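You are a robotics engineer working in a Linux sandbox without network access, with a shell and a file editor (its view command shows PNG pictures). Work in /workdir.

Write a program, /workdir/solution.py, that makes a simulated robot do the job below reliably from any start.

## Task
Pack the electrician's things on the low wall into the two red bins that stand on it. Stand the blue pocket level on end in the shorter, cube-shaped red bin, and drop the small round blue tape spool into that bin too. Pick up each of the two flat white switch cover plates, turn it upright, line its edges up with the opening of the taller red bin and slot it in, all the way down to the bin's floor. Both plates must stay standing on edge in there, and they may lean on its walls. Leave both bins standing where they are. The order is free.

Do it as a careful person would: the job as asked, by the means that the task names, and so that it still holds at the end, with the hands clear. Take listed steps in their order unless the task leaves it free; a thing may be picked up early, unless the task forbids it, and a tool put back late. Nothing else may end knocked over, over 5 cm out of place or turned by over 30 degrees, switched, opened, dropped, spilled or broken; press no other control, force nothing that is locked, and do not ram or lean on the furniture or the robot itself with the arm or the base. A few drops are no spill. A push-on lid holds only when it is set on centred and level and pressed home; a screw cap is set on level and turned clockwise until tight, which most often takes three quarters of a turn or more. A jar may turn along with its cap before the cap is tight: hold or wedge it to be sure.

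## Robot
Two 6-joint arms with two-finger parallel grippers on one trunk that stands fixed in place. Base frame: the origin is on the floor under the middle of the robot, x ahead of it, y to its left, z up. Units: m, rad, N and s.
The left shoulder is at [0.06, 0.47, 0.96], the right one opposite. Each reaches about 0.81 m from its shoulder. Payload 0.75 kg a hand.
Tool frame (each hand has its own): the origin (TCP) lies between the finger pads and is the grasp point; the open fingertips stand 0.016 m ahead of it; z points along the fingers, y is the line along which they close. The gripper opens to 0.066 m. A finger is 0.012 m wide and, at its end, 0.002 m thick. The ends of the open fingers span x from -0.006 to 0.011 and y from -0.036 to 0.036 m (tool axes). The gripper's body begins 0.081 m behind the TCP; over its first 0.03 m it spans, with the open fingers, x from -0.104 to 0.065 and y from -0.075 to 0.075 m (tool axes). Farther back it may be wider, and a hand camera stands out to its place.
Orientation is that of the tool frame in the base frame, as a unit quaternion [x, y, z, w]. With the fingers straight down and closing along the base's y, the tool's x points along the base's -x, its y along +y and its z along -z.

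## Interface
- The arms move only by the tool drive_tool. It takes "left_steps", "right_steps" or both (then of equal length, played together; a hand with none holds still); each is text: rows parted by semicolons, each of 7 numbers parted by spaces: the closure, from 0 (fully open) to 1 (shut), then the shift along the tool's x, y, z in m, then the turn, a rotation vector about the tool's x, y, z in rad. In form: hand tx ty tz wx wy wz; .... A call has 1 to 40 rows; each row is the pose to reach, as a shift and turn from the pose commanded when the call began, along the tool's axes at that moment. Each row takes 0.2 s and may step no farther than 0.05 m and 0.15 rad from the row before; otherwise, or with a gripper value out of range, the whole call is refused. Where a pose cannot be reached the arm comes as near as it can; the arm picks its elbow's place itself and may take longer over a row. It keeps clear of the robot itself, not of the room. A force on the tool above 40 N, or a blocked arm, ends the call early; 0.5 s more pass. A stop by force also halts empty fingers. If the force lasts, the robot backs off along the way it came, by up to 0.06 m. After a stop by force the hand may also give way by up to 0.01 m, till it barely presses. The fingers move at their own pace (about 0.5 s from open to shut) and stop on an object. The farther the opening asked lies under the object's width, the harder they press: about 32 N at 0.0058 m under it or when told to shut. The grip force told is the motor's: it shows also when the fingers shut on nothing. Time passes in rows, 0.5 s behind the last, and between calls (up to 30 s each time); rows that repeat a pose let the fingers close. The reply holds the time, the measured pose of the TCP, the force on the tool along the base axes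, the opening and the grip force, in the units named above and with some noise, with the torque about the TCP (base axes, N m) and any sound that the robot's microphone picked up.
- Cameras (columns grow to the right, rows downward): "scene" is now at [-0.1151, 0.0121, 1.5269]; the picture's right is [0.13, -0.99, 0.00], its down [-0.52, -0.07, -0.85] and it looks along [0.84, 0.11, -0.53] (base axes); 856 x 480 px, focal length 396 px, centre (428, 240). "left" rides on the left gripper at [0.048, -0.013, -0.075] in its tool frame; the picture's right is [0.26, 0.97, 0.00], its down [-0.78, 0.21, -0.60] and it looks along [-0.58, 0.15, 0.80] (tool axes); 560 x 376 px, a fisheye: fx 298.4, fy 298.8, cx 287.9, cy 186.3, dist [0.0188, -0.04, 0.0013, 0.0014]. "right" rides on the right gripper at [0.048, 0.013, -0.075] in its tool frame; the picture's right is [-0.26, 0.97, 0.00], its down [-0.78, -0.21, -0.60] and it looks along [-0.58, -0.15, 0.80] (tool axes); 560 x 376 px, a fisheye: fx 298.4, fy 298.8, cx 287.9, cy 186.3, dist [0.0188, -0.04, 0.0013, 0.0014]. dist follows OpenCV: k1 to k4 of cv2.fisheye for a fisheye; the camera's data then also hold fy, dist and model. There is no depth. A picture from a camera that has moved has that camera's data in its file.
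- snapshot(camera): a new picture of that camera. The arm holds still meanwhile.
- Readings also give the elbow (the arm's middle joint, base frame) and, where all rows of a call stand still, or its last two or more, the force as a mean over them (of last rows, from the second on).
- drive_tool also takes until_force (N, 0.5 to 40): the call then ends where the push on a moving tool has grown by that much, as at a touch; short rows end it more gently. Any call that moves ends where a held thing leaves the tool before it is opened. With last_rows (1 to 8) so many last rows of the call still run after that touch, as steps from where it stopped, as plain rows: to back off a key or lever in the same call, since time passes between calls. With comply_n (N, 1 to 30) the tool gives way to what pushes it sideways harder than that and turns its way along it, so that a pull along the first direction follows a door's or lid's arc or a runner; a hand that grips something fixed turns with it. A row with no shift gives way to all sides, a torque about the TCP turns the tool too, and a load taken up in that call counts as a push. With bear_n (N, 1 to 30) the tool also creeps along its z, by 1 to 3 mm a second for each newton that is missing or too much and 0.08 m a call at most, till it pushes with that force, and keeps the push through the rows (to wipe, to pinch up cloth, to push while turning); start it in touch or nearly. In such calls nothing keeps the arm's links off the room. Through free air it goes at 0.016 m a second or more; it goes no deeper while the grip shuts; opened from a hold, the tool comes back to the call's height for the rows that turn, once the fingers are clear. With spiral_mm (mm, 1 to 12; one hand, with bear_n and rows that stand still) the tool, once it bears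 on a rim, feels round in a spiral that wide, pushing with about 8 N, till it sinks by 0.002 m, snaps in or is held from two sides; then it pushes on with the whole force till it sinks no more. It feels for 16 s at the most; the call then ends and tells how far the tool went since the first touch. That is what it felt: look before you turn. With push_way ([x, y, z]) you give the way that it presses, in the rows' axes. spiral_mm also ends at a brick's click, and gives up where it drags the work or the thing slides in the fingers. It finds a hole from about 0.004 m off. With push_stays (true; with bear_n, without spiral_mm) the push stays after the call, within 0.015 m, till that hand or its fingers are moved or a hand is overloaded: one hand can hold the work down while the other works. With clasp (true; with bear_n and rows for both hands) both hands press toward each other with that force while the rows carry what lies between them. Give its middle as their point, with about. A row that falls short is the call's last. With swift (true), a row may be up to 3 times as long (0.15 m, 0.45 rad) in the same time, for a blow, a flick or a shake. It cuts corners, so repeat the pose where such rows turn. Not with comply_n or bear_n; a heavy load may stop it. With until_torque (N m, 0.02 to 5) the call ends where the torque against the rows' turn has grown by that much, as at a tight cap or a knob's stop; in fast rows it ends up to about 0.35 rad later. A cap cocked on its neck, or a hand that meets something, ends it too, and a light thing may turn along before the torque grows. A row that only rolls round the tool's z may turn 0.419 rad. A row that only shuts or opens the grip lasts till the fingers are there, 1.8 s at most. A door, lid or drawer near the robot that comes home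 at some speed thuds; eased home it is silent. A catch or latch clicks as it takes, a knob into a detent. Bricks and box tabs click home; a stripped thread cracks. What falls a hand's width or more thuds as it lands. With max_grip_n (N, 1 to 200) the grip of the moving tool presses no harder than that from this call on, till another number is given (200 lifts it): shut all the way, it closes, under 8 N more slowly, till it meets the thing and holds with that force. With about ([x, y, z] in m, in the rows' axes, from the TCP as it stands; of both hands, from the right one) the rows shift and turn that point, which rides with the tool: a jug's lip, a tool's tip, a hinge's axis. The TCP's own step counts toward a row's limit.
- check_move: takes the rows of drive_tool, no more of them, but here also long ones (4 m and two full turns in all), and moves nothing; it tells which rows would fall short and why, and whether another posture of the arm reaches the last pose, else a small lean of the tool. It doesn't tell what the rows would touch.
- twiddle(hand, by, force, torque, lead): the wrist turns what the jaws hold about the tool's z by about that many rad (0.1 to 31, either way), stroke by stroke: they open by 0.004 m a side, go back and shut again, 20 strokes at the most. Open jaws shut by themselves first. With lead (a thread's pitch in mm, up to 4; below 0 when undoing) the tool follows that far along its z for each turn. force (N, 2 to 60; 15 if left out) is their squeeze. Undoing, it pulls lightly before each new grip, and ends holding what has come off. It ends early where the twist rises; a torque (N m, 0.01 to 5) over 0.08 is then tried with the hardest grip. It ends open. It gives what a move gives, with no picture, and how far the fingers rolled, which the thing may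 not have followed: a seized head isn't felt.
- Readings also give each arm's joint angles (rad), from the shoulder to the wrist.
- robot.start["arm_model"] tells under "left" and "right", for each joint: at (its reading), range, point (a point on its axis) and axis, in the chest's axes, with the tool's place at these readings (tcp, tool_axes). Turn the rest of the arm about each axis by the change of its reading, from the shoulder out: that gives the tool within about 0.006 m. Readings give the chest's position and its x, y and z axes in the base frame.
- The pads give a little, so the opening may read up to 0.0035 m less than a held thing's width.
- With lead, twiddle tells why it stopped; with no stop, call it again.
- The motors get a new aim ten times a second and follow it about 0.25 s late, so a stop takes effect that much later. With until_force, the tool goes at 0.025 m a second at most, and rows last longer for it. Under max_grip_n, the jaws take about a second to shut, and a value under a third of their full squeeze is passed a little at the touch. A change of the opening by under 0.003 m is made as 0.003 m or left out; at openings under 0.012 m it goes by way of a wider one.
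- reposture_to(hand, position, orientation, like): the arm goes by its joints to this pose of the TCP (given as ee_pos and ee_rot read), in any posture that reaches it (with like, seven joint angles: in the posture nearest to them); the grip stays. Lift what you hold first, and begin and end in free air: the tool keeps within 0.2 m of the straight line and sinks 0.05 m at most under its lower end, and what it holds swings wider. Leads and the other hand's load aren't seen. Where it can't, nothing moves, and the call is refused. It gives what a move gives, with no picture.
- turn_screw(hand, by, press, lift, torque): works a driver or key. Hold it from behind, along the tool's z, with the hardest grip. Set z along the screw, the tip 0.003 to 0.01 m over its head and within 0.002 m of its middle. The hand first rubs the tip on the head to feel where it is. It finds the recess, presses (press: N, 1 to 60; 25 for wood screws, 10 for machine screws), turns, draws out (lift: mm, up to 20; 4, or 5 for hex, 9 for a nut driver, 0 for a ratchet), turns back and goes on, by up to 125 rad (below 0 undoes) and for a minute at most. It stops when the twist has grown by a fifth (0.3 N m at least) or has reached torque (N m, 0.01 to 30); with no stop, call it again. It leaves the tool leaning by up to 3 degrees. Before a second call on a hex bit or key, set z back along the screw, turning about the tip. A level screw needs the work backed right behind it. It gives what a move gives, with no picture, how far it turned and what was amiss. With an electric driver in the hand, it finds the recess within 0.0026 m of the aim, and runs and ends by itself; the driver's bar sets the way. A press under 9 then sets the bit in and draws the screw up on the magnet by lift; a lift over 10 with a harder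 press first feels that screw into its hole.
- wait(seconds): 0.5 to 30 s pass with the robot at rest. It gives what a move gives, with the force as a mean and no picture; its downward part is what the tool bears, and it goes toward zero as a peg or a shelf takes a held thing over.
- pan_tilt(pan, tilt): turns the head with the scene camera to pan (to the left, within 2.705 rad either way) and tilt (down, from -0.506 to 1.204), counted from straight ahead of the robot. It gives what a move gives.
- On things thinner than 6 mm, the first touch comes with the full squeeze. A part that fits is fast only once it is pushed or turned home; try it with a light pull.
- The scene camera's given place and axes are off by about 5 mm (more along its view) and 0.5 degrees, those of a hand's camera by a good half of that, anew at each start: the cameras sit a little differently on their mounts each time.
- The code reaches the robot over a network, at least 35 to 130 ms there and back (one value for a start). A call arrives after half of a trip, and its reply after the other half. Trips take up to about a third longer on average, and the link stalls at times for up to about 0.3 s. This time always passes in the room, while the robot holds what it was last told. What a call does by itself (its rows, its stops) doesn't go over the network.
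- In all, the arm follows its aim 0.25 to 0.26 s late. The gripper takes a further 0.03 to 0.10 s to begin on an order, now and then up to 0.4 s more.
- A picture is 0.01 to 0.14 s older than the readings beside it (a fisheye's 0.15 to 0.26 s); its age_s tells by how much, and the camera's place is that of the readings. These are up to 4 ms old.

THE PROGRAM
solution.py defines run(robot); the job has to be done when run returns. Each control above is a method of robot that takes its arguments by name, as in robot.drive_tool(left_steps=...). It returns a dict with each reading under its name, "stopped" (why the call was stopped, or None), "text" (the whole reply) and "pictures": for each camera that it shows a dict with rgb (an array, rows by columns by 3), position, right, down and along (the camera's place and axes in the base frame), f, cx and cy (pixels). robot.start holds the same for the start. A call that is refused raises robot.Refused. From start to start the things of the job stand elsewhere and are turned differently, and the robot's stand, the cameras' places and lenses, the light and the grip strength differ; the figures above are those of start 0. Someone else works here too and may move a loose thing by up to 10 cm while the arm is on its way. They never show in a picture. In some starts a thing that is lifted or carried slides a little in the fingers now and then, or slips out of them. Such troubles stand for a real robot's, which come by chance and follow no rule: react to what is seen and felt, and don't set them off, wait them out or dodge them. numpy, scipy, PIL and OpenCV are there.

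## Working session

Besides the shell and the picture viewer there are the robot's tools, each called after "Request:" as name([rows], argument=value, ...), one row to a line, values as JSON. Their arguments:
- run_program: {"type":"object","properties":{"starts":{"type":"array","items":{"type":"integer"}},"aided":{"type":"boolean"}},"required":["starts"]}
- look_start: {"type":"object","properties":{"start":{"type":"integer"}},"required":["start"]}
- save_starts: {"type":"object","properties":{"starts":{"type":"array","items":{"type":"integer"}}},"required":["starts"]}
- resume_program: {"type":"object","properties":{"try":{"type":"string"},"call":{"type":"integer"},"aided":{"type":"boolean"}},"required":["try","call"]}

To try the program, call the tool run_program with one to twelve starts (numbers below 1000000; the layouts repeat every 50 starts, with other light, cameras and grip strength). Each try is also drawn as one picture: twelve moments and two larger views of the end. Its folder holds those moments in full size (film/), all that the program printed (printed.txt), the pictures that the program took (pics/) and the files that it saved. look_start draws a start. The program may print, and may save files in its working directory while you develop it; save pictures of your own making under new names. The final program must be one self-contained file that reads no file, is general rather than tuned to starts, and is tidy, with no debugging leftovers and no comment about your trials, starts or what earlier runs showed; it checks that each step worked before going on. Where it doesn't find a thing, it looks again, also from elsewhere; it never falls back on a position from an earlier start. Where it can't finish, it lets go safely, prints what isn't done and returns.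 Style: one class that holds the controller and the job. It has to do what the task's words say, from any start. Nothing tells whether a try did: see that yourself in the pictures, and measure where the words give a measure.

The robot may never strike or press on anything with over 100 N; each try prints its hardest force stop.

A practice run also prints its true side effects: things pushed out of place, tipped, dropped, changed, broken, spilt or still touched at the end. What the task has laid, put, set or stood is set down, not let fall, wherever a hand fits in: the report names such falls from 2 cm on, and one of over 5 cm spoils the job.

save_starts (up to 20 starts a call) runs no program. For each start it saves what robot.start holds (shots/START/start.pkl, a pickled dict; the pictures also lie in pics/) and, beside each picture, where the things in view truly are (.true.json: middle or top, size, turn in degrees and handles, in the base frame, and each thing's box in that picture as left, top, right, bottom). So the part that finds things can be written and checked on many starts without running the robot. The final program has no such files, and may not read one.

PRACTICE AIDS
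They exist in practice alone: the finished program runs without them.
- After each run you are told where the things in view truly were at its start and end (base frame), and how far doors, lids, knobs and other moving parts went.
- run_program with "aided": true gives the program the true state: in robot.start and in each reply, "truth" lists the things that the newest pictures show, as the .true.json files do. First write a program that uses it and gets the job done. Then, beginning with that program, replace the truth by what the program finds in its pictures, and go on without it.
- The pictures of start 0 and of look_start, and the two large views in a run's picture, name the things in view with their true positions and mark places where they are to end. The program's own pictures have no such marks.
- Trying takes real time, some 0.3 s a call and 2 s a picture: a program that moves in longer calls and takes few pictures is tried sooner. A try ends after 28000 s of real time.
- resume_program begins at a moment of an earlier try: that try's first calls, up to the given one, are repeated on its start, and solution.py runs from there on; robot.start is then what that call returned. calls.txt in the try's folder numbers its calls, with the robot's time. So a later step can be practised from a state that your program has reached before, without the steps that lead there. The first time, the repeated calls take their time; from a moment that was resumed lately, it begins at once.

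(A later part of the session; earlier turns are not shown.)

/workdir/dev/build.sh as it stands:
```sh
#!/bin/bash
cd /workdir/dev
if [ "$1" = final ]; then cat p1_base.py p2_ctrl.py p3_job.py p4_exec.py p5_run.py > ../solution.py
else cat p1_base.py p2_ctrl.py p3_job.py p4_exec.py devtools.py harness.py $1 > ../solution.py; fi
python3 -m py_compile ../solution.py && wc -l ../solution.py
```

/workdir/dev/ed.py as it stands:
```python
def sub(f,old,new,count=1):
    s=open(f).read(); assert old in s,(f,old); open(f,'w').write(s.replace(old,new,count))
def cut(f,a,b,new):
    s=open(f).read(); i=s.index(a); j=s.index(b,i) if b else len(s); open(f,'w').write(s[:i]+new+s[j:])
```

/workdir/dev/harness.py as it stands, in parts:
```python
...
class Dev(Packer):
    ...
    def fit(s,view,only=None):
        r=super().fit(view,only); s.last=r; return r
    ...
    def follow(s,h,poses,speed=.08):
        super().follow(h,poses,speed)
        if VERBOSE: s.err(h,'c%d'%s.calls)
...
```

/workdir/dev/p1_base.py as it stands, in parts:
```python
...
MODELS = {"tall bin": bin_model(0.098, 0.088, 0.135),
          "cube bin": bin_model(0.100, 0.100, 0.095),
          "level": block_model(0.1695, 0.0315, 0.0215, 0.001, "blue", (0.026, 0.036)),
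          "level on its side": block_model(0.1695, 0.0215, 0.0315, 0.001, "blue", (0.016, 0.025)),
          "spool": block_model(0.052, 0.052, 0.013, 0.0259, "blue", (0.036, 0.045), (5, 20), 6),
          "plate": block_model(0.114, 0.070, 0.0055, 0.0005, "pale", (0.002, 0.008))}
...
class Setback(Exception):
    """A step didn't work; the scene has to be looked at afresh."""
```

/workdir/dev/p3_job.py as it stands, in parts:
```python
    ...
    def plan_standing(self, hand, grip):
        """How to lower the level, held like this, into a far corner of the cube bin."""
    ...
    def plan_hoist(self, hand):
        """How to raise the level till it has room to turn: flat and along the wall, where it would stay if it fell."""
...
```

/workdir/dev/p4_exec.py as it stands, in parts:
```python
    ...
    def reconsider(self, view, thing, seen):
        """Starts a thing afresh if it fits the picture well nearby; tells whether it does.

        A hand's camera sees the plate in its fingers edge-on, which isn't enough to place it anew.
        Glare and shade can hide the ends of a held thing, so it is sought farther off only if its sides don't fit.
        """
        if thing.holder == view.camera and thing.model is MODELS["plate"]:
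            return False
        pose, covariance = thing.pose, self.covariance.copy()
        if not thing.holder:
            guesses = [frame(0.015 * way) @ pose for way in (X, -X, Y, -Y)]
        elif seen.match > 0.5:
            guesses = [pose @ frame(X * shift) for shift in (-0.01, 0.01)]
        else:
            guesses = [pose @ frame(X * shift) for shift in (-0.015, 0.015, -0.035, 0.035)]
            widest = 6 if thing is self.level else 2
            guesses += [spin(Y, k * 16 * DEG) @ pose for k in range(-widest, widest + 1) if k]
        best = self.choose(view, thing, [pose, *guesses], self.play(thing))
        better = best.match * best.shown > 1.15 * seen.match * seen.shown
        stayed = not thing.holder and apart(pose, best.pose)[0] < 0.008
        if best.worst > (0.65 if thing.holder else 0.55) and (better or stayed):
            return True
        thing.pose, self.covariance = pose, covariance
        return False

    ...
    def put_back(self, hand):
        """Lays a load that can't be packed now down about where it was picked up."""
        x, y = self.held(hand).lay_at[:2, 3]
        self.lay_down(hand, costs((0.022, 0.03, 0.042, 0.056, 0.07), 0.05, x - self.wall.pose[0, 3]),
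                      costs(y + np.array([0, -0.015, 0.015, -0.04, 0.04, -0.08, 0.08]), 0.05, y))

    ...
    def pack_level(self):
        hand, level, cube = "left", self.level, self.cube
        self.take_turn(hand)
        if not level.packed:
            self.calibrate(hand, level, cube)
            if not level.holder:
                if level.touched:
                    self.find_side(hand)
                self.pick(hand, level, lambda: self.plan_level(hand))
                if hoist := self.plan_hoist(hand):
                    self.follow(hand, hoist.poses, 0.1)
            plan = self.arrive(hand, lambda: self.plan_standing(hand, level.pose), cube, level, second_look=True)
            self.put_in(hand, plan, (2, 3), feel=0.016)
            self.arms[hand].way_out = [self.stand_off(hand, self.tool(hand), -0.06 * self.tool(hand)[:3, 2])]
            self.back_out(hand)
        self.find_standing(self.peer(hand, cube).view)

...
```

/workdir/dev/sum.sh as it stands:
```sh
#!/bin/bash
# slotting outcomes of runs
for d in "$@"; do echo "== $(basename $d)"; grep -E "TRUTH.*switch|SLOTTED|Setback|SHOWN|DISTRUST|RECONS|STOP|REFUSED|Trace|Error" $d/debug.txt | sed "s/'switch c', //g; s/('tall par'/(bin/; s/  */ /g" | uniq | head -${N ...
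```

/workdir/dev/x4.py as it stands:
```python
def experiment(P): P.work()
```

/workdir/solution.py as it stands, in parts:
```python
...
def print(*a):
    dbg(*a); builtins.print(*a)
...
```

```bash
cd /workdir/dev; cp bak/p4_exec_c10.py p4_exec.py; python3 - <<'E'
from ed import *
sub('p4_exec.py','''        A hand's camera sees the plate in its fingers edge-on, which isn't enough to place it anew.
        """
        if thing.holder == view.camera and thing.model is MODELS["plate"]:
''','''        A hand's camera sees the plate in its fingers edge-on, which isn't enough to place it anew.
        Glare and shade can hide the level's ends from it, so the level is kept as long as its sides fit.
        """
        if thing.holder == view.camera and (thing.model is MODELS["plate"] or seen.match > 0.55):
''')
sub('p4_exec.py','for shift in (-0.015, 0.015, -0.035, 0.035)]','for shift in (-0.015, 0.015)]')
sub('p4_exec.py','''                if hoist := self.plan_hoist(hand):
                    self.follow(hand, hoist.poses, 0.1)
''','''                if hoist := self.plan_hoist(hand):
                    self.follow(hand, hoist.poses, 0.1)
            if not self.plan_standing(hand, level.pose):
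                self.put_back(hand)
                raise Setback("the level can't be stood in the cube bin as it is held")
''')
E
python3 t84.py | grep True; ./build.sh x4.py
```

```text
037_start174 10 0.46/0.19/92 True moved 14 err before/after [ 3.  1. -2.] [-10.   2.   2.]
041_start101 16 0.50/0.43/69 True moved 5 err before/after [ 1.  1. -5.] [-0.  2. -0.]
2168 ../solution.py
```

Request:
run_program(starts=[84,134,184,163,174,120,251,252,253,254], aided=true)

```text
start 84: the program ran to its end; ended at 357 s after 303 calls; force stops 0; side effects: none; picture: runs/044_start84/film.png
truly, at the start (base frame, m): pocket level middle [0.564, 0.254, 0.883], turned 52.0 degrees; thread tape spool middle [0.542, 0.084, 0.878], turned 28.0 degrees; switch cover plate middle [0.565, -0.236, 0.875], turned 138.0 degrees; switch cover plate middle [0.56, -0.397, 0.875], turned -90.0 degrees; tall parts bin middle [0.573, -0.093, 0.939], turned -110.0 degrees; parts bin middle [0.558, 0.432, 0.919], turned 18.0 degrees
truly, at the end (base frame, m): pocket level middle [0.59, 0.418, 0.961], turned -159.0 degrees; parts bin top [0.558, 0.432, 0.876], turned 18.0 degrees; thread tape spool middle [0.55, 0.44, 0.882], turned 47.0 degrees; switch cover plate middle [0.572, -0.088, 0.933], turned -31.0 degrees; tall parts bin top [0.573, -0.092, 0.876], turned -110.0 degrees; switch cover plate middle [0.583, -0.097, 0.933], turned 158.0 degrees; bottle cap middle [0.575, -0.64, 1.162], turned -90.0 degrees; steel water bottle middle [0.575, -0.64, 0.997], turned -90.0 degrees; sealed wire nut pack middle [0.564, -0.526, 0.906], turned -100.0 degrees; parts bin middle [0.558, 0.432, 0.919], turned 18.0 degrees; shed door key middle [0.531, 0.669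, 0.873], turned to -0.0 degrees (shut -22.0, open 22.0); key bunch middle [0.57, 0.607, 0.879], turned -90.0 degrees; side door key middle [0.57, 0.689, 0.873], turned to 0.0 degrees (shut -22.0, open 22.0)
truly, parts that move: shed door key turns from -22 (shut) to 22 (open) degrees: -0 at the start, -0 to -0 on the way, -0 at the end; side door key turns from -22 (shut) to 22 (open) degrees: 0 at the start, 0 to 0 on the way, 0 at the end; front door key turns from -22 (shut) to 22 (open) degrees: 0 at the start, 0 to 0 on the way, 0 at the end
calls 303 pictures 67 real 388 s sim 357.2

start 134: the program ran to its end; ended at 353 s after 305 calls; force stops 0; side effects: none; picture: runs/044_start134/film.png
truly, at the start (base frame, m): pocket level middle [0.564, 0.254, 0.883], turned 52.0 degrees; thread tape spool middle [0.542, 0.084, 0.878], turned 28.0 degrees; switch cover plate middle [0.565, -0.236, 0.875], turned 138.0 degrees; switch cover plate middle [0.56, -0.397, 0.875], turned -90.0 degrees; bottle cap middle [0.575, -0.64, 1.162], turned -90.0 degrees; steel water bottle middle [0.575, -0.64, 0.997], turned -90.0 degrees; sealed wire nut pack middle [0.564, -0.526, 0.906], turned -100.0 degrees; tall parts bin middle [0.573, -0.093, 0.939], turned -110.0 degrees
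truly, at the end (base frame, m): pocket level middle [0.59, 0.419, 0.961], turned -155.0 degrees; parts bin top [0.558, 0.432, 0.876], turned 18.0 degrees; thread tape spool middle [0.544, 0.439, 0.882], turned 48.0 degrees; switch cover plate middle [0.571, -0.093, 0.933], turned -27.0 degrees; tall parts bin top [0.573, -0.093, 0.876], turned -110.0 degrees; switch cover plate middle [0.589, -0.095, 0.933], turned -22.0 degrees; bottle cap middle [0.575, -0.64, 1.162], turned -90.0 degrees; steel water bottle middle [0.575, -0.64, 0.997], turned -90.0 degrees; sealed wire nut pack middle [0.564, -0.526, 0.906], turned -100.0 degrees; parts bin middle [0.558, 0.432, 0.919], turned 18.0 degrees; shed door key middle [0.531, 0.669, 0.873], turned to -0.0 degrees (shut -22.0, open 22.0); key bunch middle [0.57, 0.607, 0.879], turned -90.0 degrees; side door key middle [0.57, 0.689, 0.873], turned to 0.0 degrees (shut -22.0, open 22.0)
truly, parts that move: shed door key turns from -22 (shut) to 22 (open) degrees: -0 at the start, -0 to -0 on the way, -0 at the end; side door key turns from -22 (shut) to 22 (open) degrees: 0 at the start, 0 to 0 on the way, 0 at the end; front door key turns from -22 (shut) to 22 (open) degrees: 0 at the start, 0 to 0 on the way, 0 at the end
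calls 305 pictures 69 real 373 s sim 353.4

start 184: the program ran to its end; ended at 379 s after 316 calls; force stops 0; side effects: none; picture: runs/044_start184/film.png
truly, at the start (base frame, m): pocket level middle [0.564, 0.254, 0.883], turned 52.0 degrees; thread tape spool middle [0.542, 0.084, 0.878], turned 28.0 degrees; switch cover plate middle [0.565, -0.236, 0.875], turned 138.0 degrees; switch cover plate middle [0.56, -0.397, 0.875], turned -90.0 degrees; tall parts bin middle [0.573, -0.093, 0.939], turned -110.0 degrees
truly, at the end (base frame, m): pocket level middle [0.592, 0.418, 0.961], turned -164.0 degrees; parts bin top [0.558, 0.432, 0.876], turned 18.0 degrees; thread tape spool middle [0.543, 0.438, 0.882], turned 49.0 degrees; switch cover plate middle [0.572, -0.093, 0.933], turned -26.0 degrees; tall parts bin top [0.573, -0.094, 0.876], turned -110.0 degrees; switch cover plate middle [0.585, -0.102, 0.933], turned -21.0 degrees; bottle cap middle [0.575, -0.641, 1.162], turned -90.0 degrees; steel water bottle middle [0.575, -0.641, 0.997], turned -90.0 degrees; sealed wire nut pack middle [0.564, -0.526, 0.906], turned -100.0 degrees; parts bin middle [0.558, 0.432, 0.919], turned 18.0 degrees; shed door key middle [0.531, 0.669, 0.873], turned to -0.0 degrees (shut -22.0, open 22.0); key bunch middle [0.57, 0.607, 0.879], turned -90.0 degrees; side door key middle [0.57, 0.689, 0.873], turned to 0.0 degrees (shut -22.0, open 22.0)
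truly, parts that move: shed door key turns from -22 (shut) to 22 (open) degrees: -0 at the start, -0 to -0 on the way, -0 at the end; side door key turns from -22 (shut) to 22 (open) degrees: 0 at the start, 0 to 0 on the way, 0 at the end; front door key turns from -22 (shut) to 22 (open) degrees: 0 at the start, 0 to 0 on the way, 0 at the end
Setback: the first plate isn't where it was
calls 316 pictures 71 real 395 s sim 378.8

start 163: the program ran to its end; ended at 447 s after 355 calls; force stops 0; side effects: none; picture: runs/044_start163/film.png
truly, at the start (base frame, m): pocket level middle [0.582, 0.254, 0.883], turned 78.0 degrees; thread tape spool middle [0.561, 0.002, 0.878], turned -40.0 degrees; switch cover plate middle [0.55, -0.33, 0.875], turned -90.0 degrees; tall parts bin top [0.575, -0.171, 0.876], turned 158.0 degrees; switch cover plate middle [0.56, -0.447, 0.875], turned -90.0 degrees; tall parts bin middle [0.575, -0.171, 0.939], turned 158.0 degrees; shed door key middle [0.531, 0.619, 0.873], turned to -0.0 degrees (shut -22.0, open 22.0); side door key middle [0.57, 0.639, 0.873], turned to 0.0 degrees (shut -22.0, open 22.0); key bunch middle [0.57, 0.557, 0.879], turned -90.0 degrees
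truly, at the end (base frame, m): pocket level middle [0.598, 0.396, 0.961], turned 140.0 degrees; parts bin top [0.571, 0.421, 0.876], turned -90.0 degrees; thread tape spool middle [0.571, 0.436, 0.882], turned -1.0 degrees; switch cover plate middle [0.577, -0.172, 0.933], turned -138.0 degrees; tall parts bin top [0.577, -0.172, 0.876], turned 158.0 degrees; switch cover plate middle [0.579, -0.159, 0.933], turned 67.0 degrees; bottle cap middle [0.575, -0.691, 1.162], turned -90.0 degrees; steel water bottle middle [0.575, -0.691, 0.997], turned -90.0 degrees; sealed wire nut pack middle [0.564, -0.576, 0.906], turned -101.0 degrees; shed door key middle [0.531, 0.619, 0.873], turned to -0.0 degrees (shut -22.0, open 22.0); parts bin middle [0.571, 0.421, 0.919], turned -90.0 degrees; key bunch middle [0.57, 0.557, 0.879], turned -90.0 degrees; side door key middle [0.57, 0.639, 0.873], turned to 0.0 degrees (shut -22.0, open 22.0)
truly, parts that move: shed door key turns from -22 (shut) to 22 (open) degrees: -0 at the start, -0 to -0 on the way, -0 at the end; side door key turns from -22 (shut) to 22 (open) degrees: 0 at the start, 0 to 0 on the way, 0 at the end; front door key turns from -22 (shut) to 22 (open) degrees: 0 at the start, 0 to 0 on the way, 0 at the end
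calls 355 pictures 77 real 489 s sim 447.0

start 174: the program ran to its end; ended at 444 s after 349 calls; force stops 0; side effects: none; picture: runs/044_start174/film.png
truly, at the start (base frame, m): pocket level middle [0.588, 0.228, 0.883], turned -96.0 degrees; thread tape spool middle [0.592, 0.05, 0.878], turned 126.0 degrees; switch cover plate middle [0.558, -0.317, 0.875], turned 157.0 degrees; switch cover plate middle [0.56, -0.447, 0.875], turned -90.0 degrees; tall parts bin middle [0.562, -0.181, 0.939], turned -149.0 degrees; parts bin middle [0.558, 0.415, 0.919], turned 0.0 degrees
truly, at the end (base frame, m): pocket level middle [0.584, 0.393, 0.961], turned 133.0 degrees; parts bin top [0.558, 0.415, 0.876], turned 0.0 degrees; thread tape spool middle [0.542, 0.426, 0.882], turned 139.0 degrees; switch cover plate middle [0.563, -0.184, 0.933], turned -175.0 degrees; tall parts bin top [0.563, -0.18, 0.876], turned -149.0 degrees; switch cover plate middle [0.557, -0.169, 0.933], turned -46.0 degrees; bottle cap middle [0.575, -0.69, 1.162], turned -90.0 degrees; steel water bottle middle [0.575, -0.69, 0.997], turned -90.0 degrees; sealed wire nut pack middle [0.564, -0.576, 0.906], turned -100.0 degrees; shed door key middle [0.531, 0.619, 0.873], turned to -0.0 degrees (shut -22.0, open 22.0); parts bin middle [0.558, 0.415, 0.919], turned 0.0 degrees; key bunch middle [0.57, 0.557, 0.879], turned -90.0 degrees; side door key middle [0.57, 0.639, 0.873], turned to 0.0 degrees (shut -22.0, open 22.0)
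truly, parts that move: shed door key turns from -22 (shut) to 22 (open) degrees: -0 at the start, -0 to -0 on the way, -0 at the end; side door key turns from -22 (shut) to 22 (open) degrees: 0 at the start, 0 to 0 on the way, 0 at the end; front door key turns from -22 (shut) to 22 (open) degrees: 0 at the start, 0 to 0 on the way, 0 at the end
Setback: the level has shifted
Setback: the level isn't where it was
calls 349 pictures 78 real 476 s sim 443.8

start 120: the program ran to its end; ended at 473 s after 387 calls; force stops 0; side effects: none; picture: runs/044_start120/film.png
truly, at the start (base frame, m): pocket level middle [0.556, 0.284, 0.883], turned -93.0 degrees; thread tape spool middle [0.567, 0.056, 0.878], turned -144.0 degrees; switch cover plate middle [0.545, -0.298, 0.875], turned 90.0 degrees; tall parts bin top [0.563, -0.102, 0.876], turned -78.0 degrees; switch cover plate middle [0.56, -0.447, 0.875], turned -90.0 degrees; bottle cap middle [0.575, -0.69, 1.162], turned -90.0 degrees; sealed wire nut pack middle [0.564, -0.576, 0.906], turned -100.0 degrees; steel water bottle middle [0.575, -0.69, 0.997], turned -90.0 degrees; shed door key middle [0.531, 0.619, 0.873], turned to -0.0 degrees (shut -22.0, open 22.0); side door key middle [0.57, 0.639, 0.873], turned to 0.0 degrees (shut -22.0, open 22.0); key bunch middle [0.57, 0.557, 0.879], turned -90.0 degrees
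truly, at the end (base frame, m): pocket level middle [0.611, 0.415, 0.961], turned -36.0 degrees; parts bin top [0.585, 0.44, 0.876], turned -179.0 degrees; thread tape spool middle [0.572, 0.453, 0.882], turned -155.0 degrees; switch cover plate middle [0.566, -0.102, 0.933], turned 123.0 degrees; tall parts bin top [0.566, -0.101, 0.876], turned -81.0 degrees; switch cover plate middle [0.563, -0.087, 0.933], turned 97.0 degrees; bottle cap middle [0.575, -0.69, 1.162], turned -90.0 degrees; steel water bottle middle [0.575, -0.69, 0.997], turned -90.0 degrees; sealed wire nut pack middle [0.564, -0.576, 0.906], turned -100.0 degrees; shed door key middle [0.531, 0.619, 0.873], turned to -0.0 degrees (shut -22.0, open 22.0); key bunch middle [0.57, 0.557, 0.879], turned -90.0 degrees; parts bin middle [0.585, 0.44, 0.919], turned -179.0 degrees; side door key middle [0.57, 0.639, 0.873], turned to 0.0 degrees (shut -22.0, open 22.0)
truly, parts that move: shed door key turns from -22 (shut) to 22 (open) degrees: -0 at the start, -0 to -0 on the way, -0 at the end; side door key turns from -22 (shut) to 22 (open) degrees: 0 at the start, 0 to 0 on the way, 0 at the end; front door key turns from -22 (shut) to 22 (open) degrees: 0 at the start, 0 to 0 on the way, 0 at the end
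calls 387 pictures 90 real 499 s sim 473.2

start 251: the program ran to its end; ended at 407 s after 338 calls; force stops 0; side effects: none; picture: runs/044_start251/film.png
truly, at the start (base frame, m): pocket level middle [0.556, 0.208, 0.883], turned -121.0 degrees; thread tape spool middle [0.59, -0.067, 0.878], turned 108.0 degrees; switch cover plate middle [0.557, -0.317, 0.875], turned -178.0 degrees; switch cover plate middle [0.56, -0.447, 0.875], turned -90.0 degrees; tall parts bin middle [0.573, -0.187, 0.939], turned 114.0 degrees
truly, at the end (base frame, m): pocket level middle [0.585, 0.388, 0.961], turned -38.0 degrees; parts bin top [0.555, 0.406, 0.876], turned 11.0 degrees; thread tape spool middle [0.546, 0.411, 0.882], turned 110.0 degrees; switch cover plate middle [0.572, -0.188, 0.933], turned 119.0 degrees; tall parts bin top [0.572, -0.187, 0.876], turned 114.0 degrees; switch cover plate middle [0.565, -0.174, 0.933], turned 115.0 degrees; bottle cap middle [0.575, -0.691, 1.162], turned -90.0 degrees; steel water bottle middle [0.575, -0.691, 0.997], turned -90.0 degrees; shed door key middle [0.531, 0.619, 0.873], turned to -0.0 degrees (shut -22.0, open 22.0); sealed wire nut pack middle [0.564, -0.576, 0.906], turned -100.0 degrees; parts bin middle [0.555, 0.406, 0.919], turned 11.0 degrees; key bunch middle [0.57, 0.557, 0.879], turned -90.0 degrees; side door key middle [0.57, 0.639, 0.873], turned to 0.0 degrees (shut -22.0, open 22.0)
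truly, parts that move: shed door key turns from -22 (shut) to 22 (open) degrees: -0 at the start, -0 to -0 on the way, -0 at the end; side door key turns from -22 (shut) to 22 (open) degrees: 0 at the start, 0 to 0 on the way, 0 at the end; front door key turns from -22 (shut) to 22 (open) degrees: 0 at the start, 0 to 0 on the way, 0 at the end
calls 338 pictures 67 real 446 s sim 406.6

start 252: the program ran to its end; ended at 479 s after 378 calls; force stops 0; side effects: none; picture: runs/044_start252/film.png
truly, at the start (base frame, m): pocket level middle [0.589, 0.236, 0.883], turned -106.0 degrees; thread tape spool middle [0.569, 0.048, 0.878], turned 177.0 degrees; switch cover plate middle [0.55, -0.33, 0.875], turned -90.0 degrees; tall parts bin top [0.561, -0.18, 0.876], turned -25.0 degrees; switch cover plate middle [0.56, -0.447, 0.875], turned -90.0 degrees; tall parts bin middle [0.561, -0.18, 0.939], turned -25.0 degrees; shed door key middle [0.531, 0.619, 0.873], turned to -0.0 degrees (shut -22.0, open 22.0); side door key middle [0.57, 0.639, 0.873], turned to 0.0 degrees (shut -22.0, open 22.0); key bunch middle [0.57, 0.557, 0.879], turned -90.0 degrees
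truly, at the end (base frame, m): pocket level middle [0.597, 0.396, 0.961], turned -42.0 degrees; parts bin top [0.57, 0.42, 0.876], turned -90.0 degrees; thread tape spool middle [0.559, 0.429, 0.882], turned -177.0 degrees; switch cover plate middle [0.56, -0.181, 0.933], turned 103.0 degrees; tall parts bin top [0.561, -0.18, 0.876], turned -26.0 degrees; switch cover plate middle [0.554, -0.195, 0.933], turned 59.0 degrees; bottle cap middle [0.575, -0.69, 1.162], turned -90.0 degrees; steel water bottle middle [0.575, -0.69, 0.997], turned -90.0 degrees; sealed wire nut pack middle [0.564, -0.576, 0.906], turned -100.0 degrees; shed door key middle [0.531, 0.619, 0.873], turned to -0.0 degrees (shut -22.0, open 22.0); key bunch middle [0.57, 0.557, 0.879], turned -90.0 degrees; parts bin middle [0.57, 0.42, 0.919], turned -90.0 degrees; side door key middle [0.57, 0.639, 0.873], turned to 0.0 degrees (shut -22.0, open 22.0)
truly, parts that move: shed door key turns from -22 (shut) to 22 (open) degrees: -0 at the start, -0 to -0 on the way, -0 at the end; side door key turns from -22 (shut) to 22 (open) degrees: 0 at the start, 0 to 0 on the way, 0 at the end; front door key turns from -22 (shut) to 22 (open) degrees: 0 at the start, 0 to 0 on the way, 0 at the end
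Setback: the level isn't where it was
calls 378 pictures 81 real 492 s sim 479.2

start 253: the program ran to its end; ended at 382 s after 320 calls; force stops 0; side effects: none; picture: runs/044_start253/film.png
truly, at the start (base frame, m): pocket level middle [0.576, 0.231, 0.883], turned 65.0 degrees; thread tape spool middle [0.541, 0.019, 0.878], turned 45.0 degrees; switch cover plate middle [0.591, -0.273, 0.875], turned -80.0 degrees; switch cover plate middle [0.56, -0.416, 0.875], turned -144.0 degrees; tall parts bin middle [0.556, -0.091, 0.939], turned 22.0 degrees; parts bin middle [0.568, 0.413, 0.919], turned 9.0 degrees
truly, at the end (base frame, m): pocket level middle [0.597, 0.395, 0.961], turned 166.0 degrees; parts bin top [0.568, 0.413, 0.876], turned 9.0 degrees; thread tape spool middle [0.558, 0.419, 0.882], turned 51.0 degrees; switch cover plate middle [0.561, -0.091, 0.933], turned -102.0 degrees; tall parts bin top [0.558, -0.09, 0.876], turned 21.0 degrees; switch cover plate middle [0.559, -0.078, 0.933], turned -69.0 degrees; bottle cap middle [0.575, -0.691, 1.162], turned -90.0 degrees; steel water bottle middle [0.575, -0.691, 0.997], turned -90.0 degrees; sealed wire nut pack middle [0.564, -0.576, 0.906], turned -100.0 degrees; shed door key middle [0.531, 0.619, 0.873], turned to -0.0 degrees (shut -22.0, open 22.0); key bunch middle [0.57, 0.557, 0.879], turned -90.0 degrees; parts bin middle [0.568, 0.413, 0.919], turned 9.0 degrees; side door key middle [0.57, 0.639, 0.873], turned to 0.0 degrees (shut -22.0, open 22.0)
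truly, parts that move: shed door key turns from -22 (shut) to 22 (open) degrees: -0 at the start, -0 to -0 on the way, -0 at the end; side door key turns from -22 (shut) to 22 (open) degrees: 0 at the start, 0 to 0 on the way, 0 at the end; front door key turns from -22 (shut) to 22 (open) degrees: 0 at the start, 0 to 0 on the way, 0 at the end
calls 320 pictures 64 real 429 s sim 382.1

start 254: the program ran to its end; ended at 411 s after 328 calls; force stops 0; side effects: none; picture: runs/044_start254/film.png
truly, at the start (base frame, m): pocket level middle [0.59, 0.138, 0.883], turned 106.0 degrees; thread tape spool middle [0.598, -0.091, 0.878], turned -3.0 degrees; switch cover plate middle [0.55, -0.38, 0.875], turned -90.0 degrees; switch cover plate middle [0.56, -0.497, 0.875], turned -90.0 degrees; tall parts bin middle [0.57, -0.25, 0.939], turned -90.0 degrees
truly, at the end (base frame, m): pocket level middle [0.594, 0.357, 0.961], turned 12.0 degrees; parts bin top [0.561, 0.372, 0.876], turned 15.0 degrees; thread tape spool middle [0.548, 0.379, 0.882], turned 37.0 degrees; switch cover plate middle [0.568, -0.253, 0.933], turned 176.0 degrees; tall parts bin top [0.57, -0.252, 0.876], turned -91.0 degrees; switch cover plate middle [0.584, -0.253, 0.933], turned 179.0 degrees; bottle cap middle [0.575, -0.741, 1.162], turned -90.0 degrees; shed door key middle [0.531, 0.569, 0.873], turned to -0.0 degrees (shut -22.0, open 22.0); steel water bottle middle [0.575, -0.741, 0.997], turned -90.0 degrees; sealed wire nut pack middle [0.568, -0.626, 0.906], turned -105.0 degrees; key bunch middle [0.57, 0.507, 0.879], turned -90.0 degrees; side door key middle [0.57, 0.589, 0.873], turned to 0.0 degrees (shut -22.0, open 22.0); parts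 bin middle [0.561, 0.372, 0.919], turned 15.0 degrees; front door key middle [0.609, 0.569, 0.873], turned to 0.0 degrees (shut -22.0, open 22.0)
truly, parts that move: shed door key turns from -22 (shut) to 22 (open) degrees: -0 at the start, -0 to -0 on the way, -0 at the end; side door key turns from -22 (shut) to 22 (open) degrees: 0 at the start, 0 to 0 on the way, 0 at the end; front door key turns from -22 (shut) to 22 (open) degrees: 0 at the start, 0 to 0 on the way, 0 at the end
calls 328 pictures 71 real 444 s sim 410.5
```

```bash
cd /workdir/dev; N=8 W=140 ./sum.sh ../runs/044_start* | grep -v TRUTH | head -60; ./build.sh final; cd ..; awk 'length>120' solution.py | wc -l; python3 -m pyflakes solution.py 2>&1 | head; grep -n -i -E "truth|debug|open\(|pickle|trial|start [0-9]" solution.py | head
```

```text
== 044_start120
 RECONSIDER v11 level 0.55/0.48/64 True moved 7 mm 7°
 RECONSIDER v41 second plate 0.77/0.36/114 True moved 2 mm 0°
 RECONSIDER v49 tall bin 0.05/0.01/24 True moved 5 mm 0°
 RECONSIDER v52 tall bin 0.24/0.03/63 True moved 4 mm 0°
 SLOTTED second plate planned [270. -3.] est [-0. 0. -6.] lean 0 true [-2. 0. -6.]
 RECONSIDER v54 first plate 0.64/0.06/110 True moved 5 mm 0°
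 RECONSIDER v73 first plate 0.56/0.43/95 True moved 2 mm 0°
== 044_start134
 RECONSIDER v10 level 0.78/0.54/65 False moved 0 mm 0°
 RECONSIDER v12 level 0.78/0.54/66 False moved 0 mm 0°
 RECONSIDER v13 level 0.69/0.46/51 False moved 0 mm 0°
 SLOTTED second plate planned [-4. 3.] est [ 0. 0. -6.] lean 0 true [-1. 2. -6.]
 RECONSIDER v53 first plate 0.69/0.25/96 True moved 2 mm 1°
 RECONSIDER v57 first plate 0.79/0.20/98 True moved 2 mm 0°
== 044_start163
 SHOWN v44 0.94/0.93/38
 SLOTTED second plate planned [180. -3.] est [ 0. 0. -6.] lean 0 true [-0. 1. -6.]
 RECONSIDER v64 first plate 0.84/0.43/114 True moved 2 mm 0°
 SHOWN v72 0.94/0.93/31
 SLOTTED first plate planned [180. 12.] est [ -0. -12. -6.] lean 0 true [ 0. 0. -6.] [ 3. -13. -6.]
== 044_start174
 RECONSIDER v8 level 0.83/0.37/149 True moved 2 mm 0°
Setback: the level has shifted
 RECONSIDER v13 level 0.84/0.43/145 False moved 0 mm 0°
Setback: the level isn't where it was
 DISTRUST left
 RECONSIDER v22 level 0.75/0.50/100 False moved 0 mm 0°
 RECONSIDER v24 level 0.79/0.50/98 False moved 0 mm 0°
 RECONSIDER v25 level 0.73/0.41/73 False moved 0 mm 0°
== 044_start184
 RECONSIDER v10 level 0.77/0.39/71 False moved 0 mm 0°
 RECONSIDER v12 level 0.79/0.40/70 False moved 0 mm 0°
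 RECONSIDER v13 level 0.72/0.34/51 False moved 0 mm 0°
 RECONSIDER v19 cube bin 0.52/0.22/55 True moved 2 mm 2°
 SLOTTED second plate planned [0. 3.] est [ 0. 1. -6.] lean 0 true [ 1. 1. -6.]
 RECONSIDER v43 first plate 0.00/0.00/117 False moved 0 mm 0°
Setback: the first plate isn't where it was
== 044_start251
 SHOWN v34 0.97/0.96/23
 SLOTTED second plate planned [266. -3.] est [-0. 0. -6.] lean 0 true [-1. 0. -6.]
 RECONSIDER v54 first plate 0.79/0.20/115 True moved 2 mm 0°
 SHOWN v62 0.97/0.96/22
 SLOTTED first plate planned [266. 14.] est [16. -0. -7.] lean 0 true [-1. 0. -6.] [15. 1. -6.]
== 044_start252
 RECONSIDER v6 level 0.00/0.00/160 False moved 0 mm 0°
Setback: the level isn't where it was
 RECONSIDER v40 second plate 0.19/0.17/108 True moved 3 mm 0°
 RECONSIDER v44 second plate 0.63/0.10/97 True moved 3 mm 0°
 SHOWN v52 0.97/0.96/27
 SLOTTED second plate planned [180. -3.] est [ 0. 0. -6.] lean 0 true [ 0. 1. -6.]
 SHOWN v76 0.96/0.95/29
== 044_start253
 RECONSIDER v11 level 0.67/0.52/75 False moved 0 mm 0°
 RECONSIDER v13 level 0.76/0.60/72 False moved 0 mm 0°
 RECONSIDER v27 first plate 0.17/0.01/100 True moved 4 mm 0°
 SHOWN v43 0.98/0.96/25
 SLOTTED first plate planned [-4. -3.] est [-0. -0. -6.] lean 0 true [ 3. -2. -6.]
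 RECONSIDER v57 second plate 0.57/0.48/14 False moved 0 mm 0°
 SHOWN v59 0.99/0.99/20
2049 ../solution.py
0
python3.13: No module named pyflakes
```

```bash
cd /workdir; cat > /tmp/unused.py <<'E'
import ast,re,collections
src=open('solution.py').read(); t=ast.parse(src)
words=collections.Counter(re.findall(r'[A-Za-z_]\w*',src))
names=set()
for n in ast.walk(t):
    if isinstance(n,(ast.FunctionDef,ast.ClassDef)): names.add(n.name)
    if isinstance(n,ast.Name) and isinstance(n.ctx,ast.Store): names.add(n.id)
    if isinstance(n,ast.Attribute) and isinstance(n.ctx,ast.Store): names.add(n.attr)
    if isinstance(n,ast.alias): names.add(n.asname or n.name)
    if isinstance(n,ast.keyword) and n.arg: names.add(n.arg)
print('once:',sorted(n for n in names if words[n]<2))
for f in ast.walk(t):
    if isinstance(f,ast.FunctionDef):
        st={n.id for n in ast.walk(f) if isinstance(n,ast.Name) and isinstance(n.ctx,ast.Store)}|{a.arg for a in f.args.args}
        ld={n.id for n in ast.walk(f) if isinstance(n,ast.Name) and isinstance(n.ctx,ast.Load)}
        if st-ld-{'_','self'}: print(f.name,st-ld-{'_','self'})
print([n.name for n in t.body if isinstance(n,ast.ClassDef)])
E
python3 /tmp/unused.py; grep -n "#" solution.py | grep -v -- "-----"; tail -5 solution.py; md5sum solution.py
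```

```text
once: ['__init__', 'max_grip_n', 'orientation', 'repeat', 'returnPoints']
['Setback', 'Packer']
225:# Slices of a finger: z, x from and to, y from and to (counted from half the opening).
228:# The corners between which the hand's camera sees a finger's outline.
1666:                with suppress(Setback):  # A slide from the spool's flange onto its core stops the call.
2009:            thing.packed = True  # It may have fallen into its bin, which is looked into next.
                print(f"The {thing.name} is in its bin, but seems to lean by over 30 degrees.")


def run(robot):
    Packer(robot).work()
5fbd73976d990fa40f874d0940f56e1b  solution.py
```

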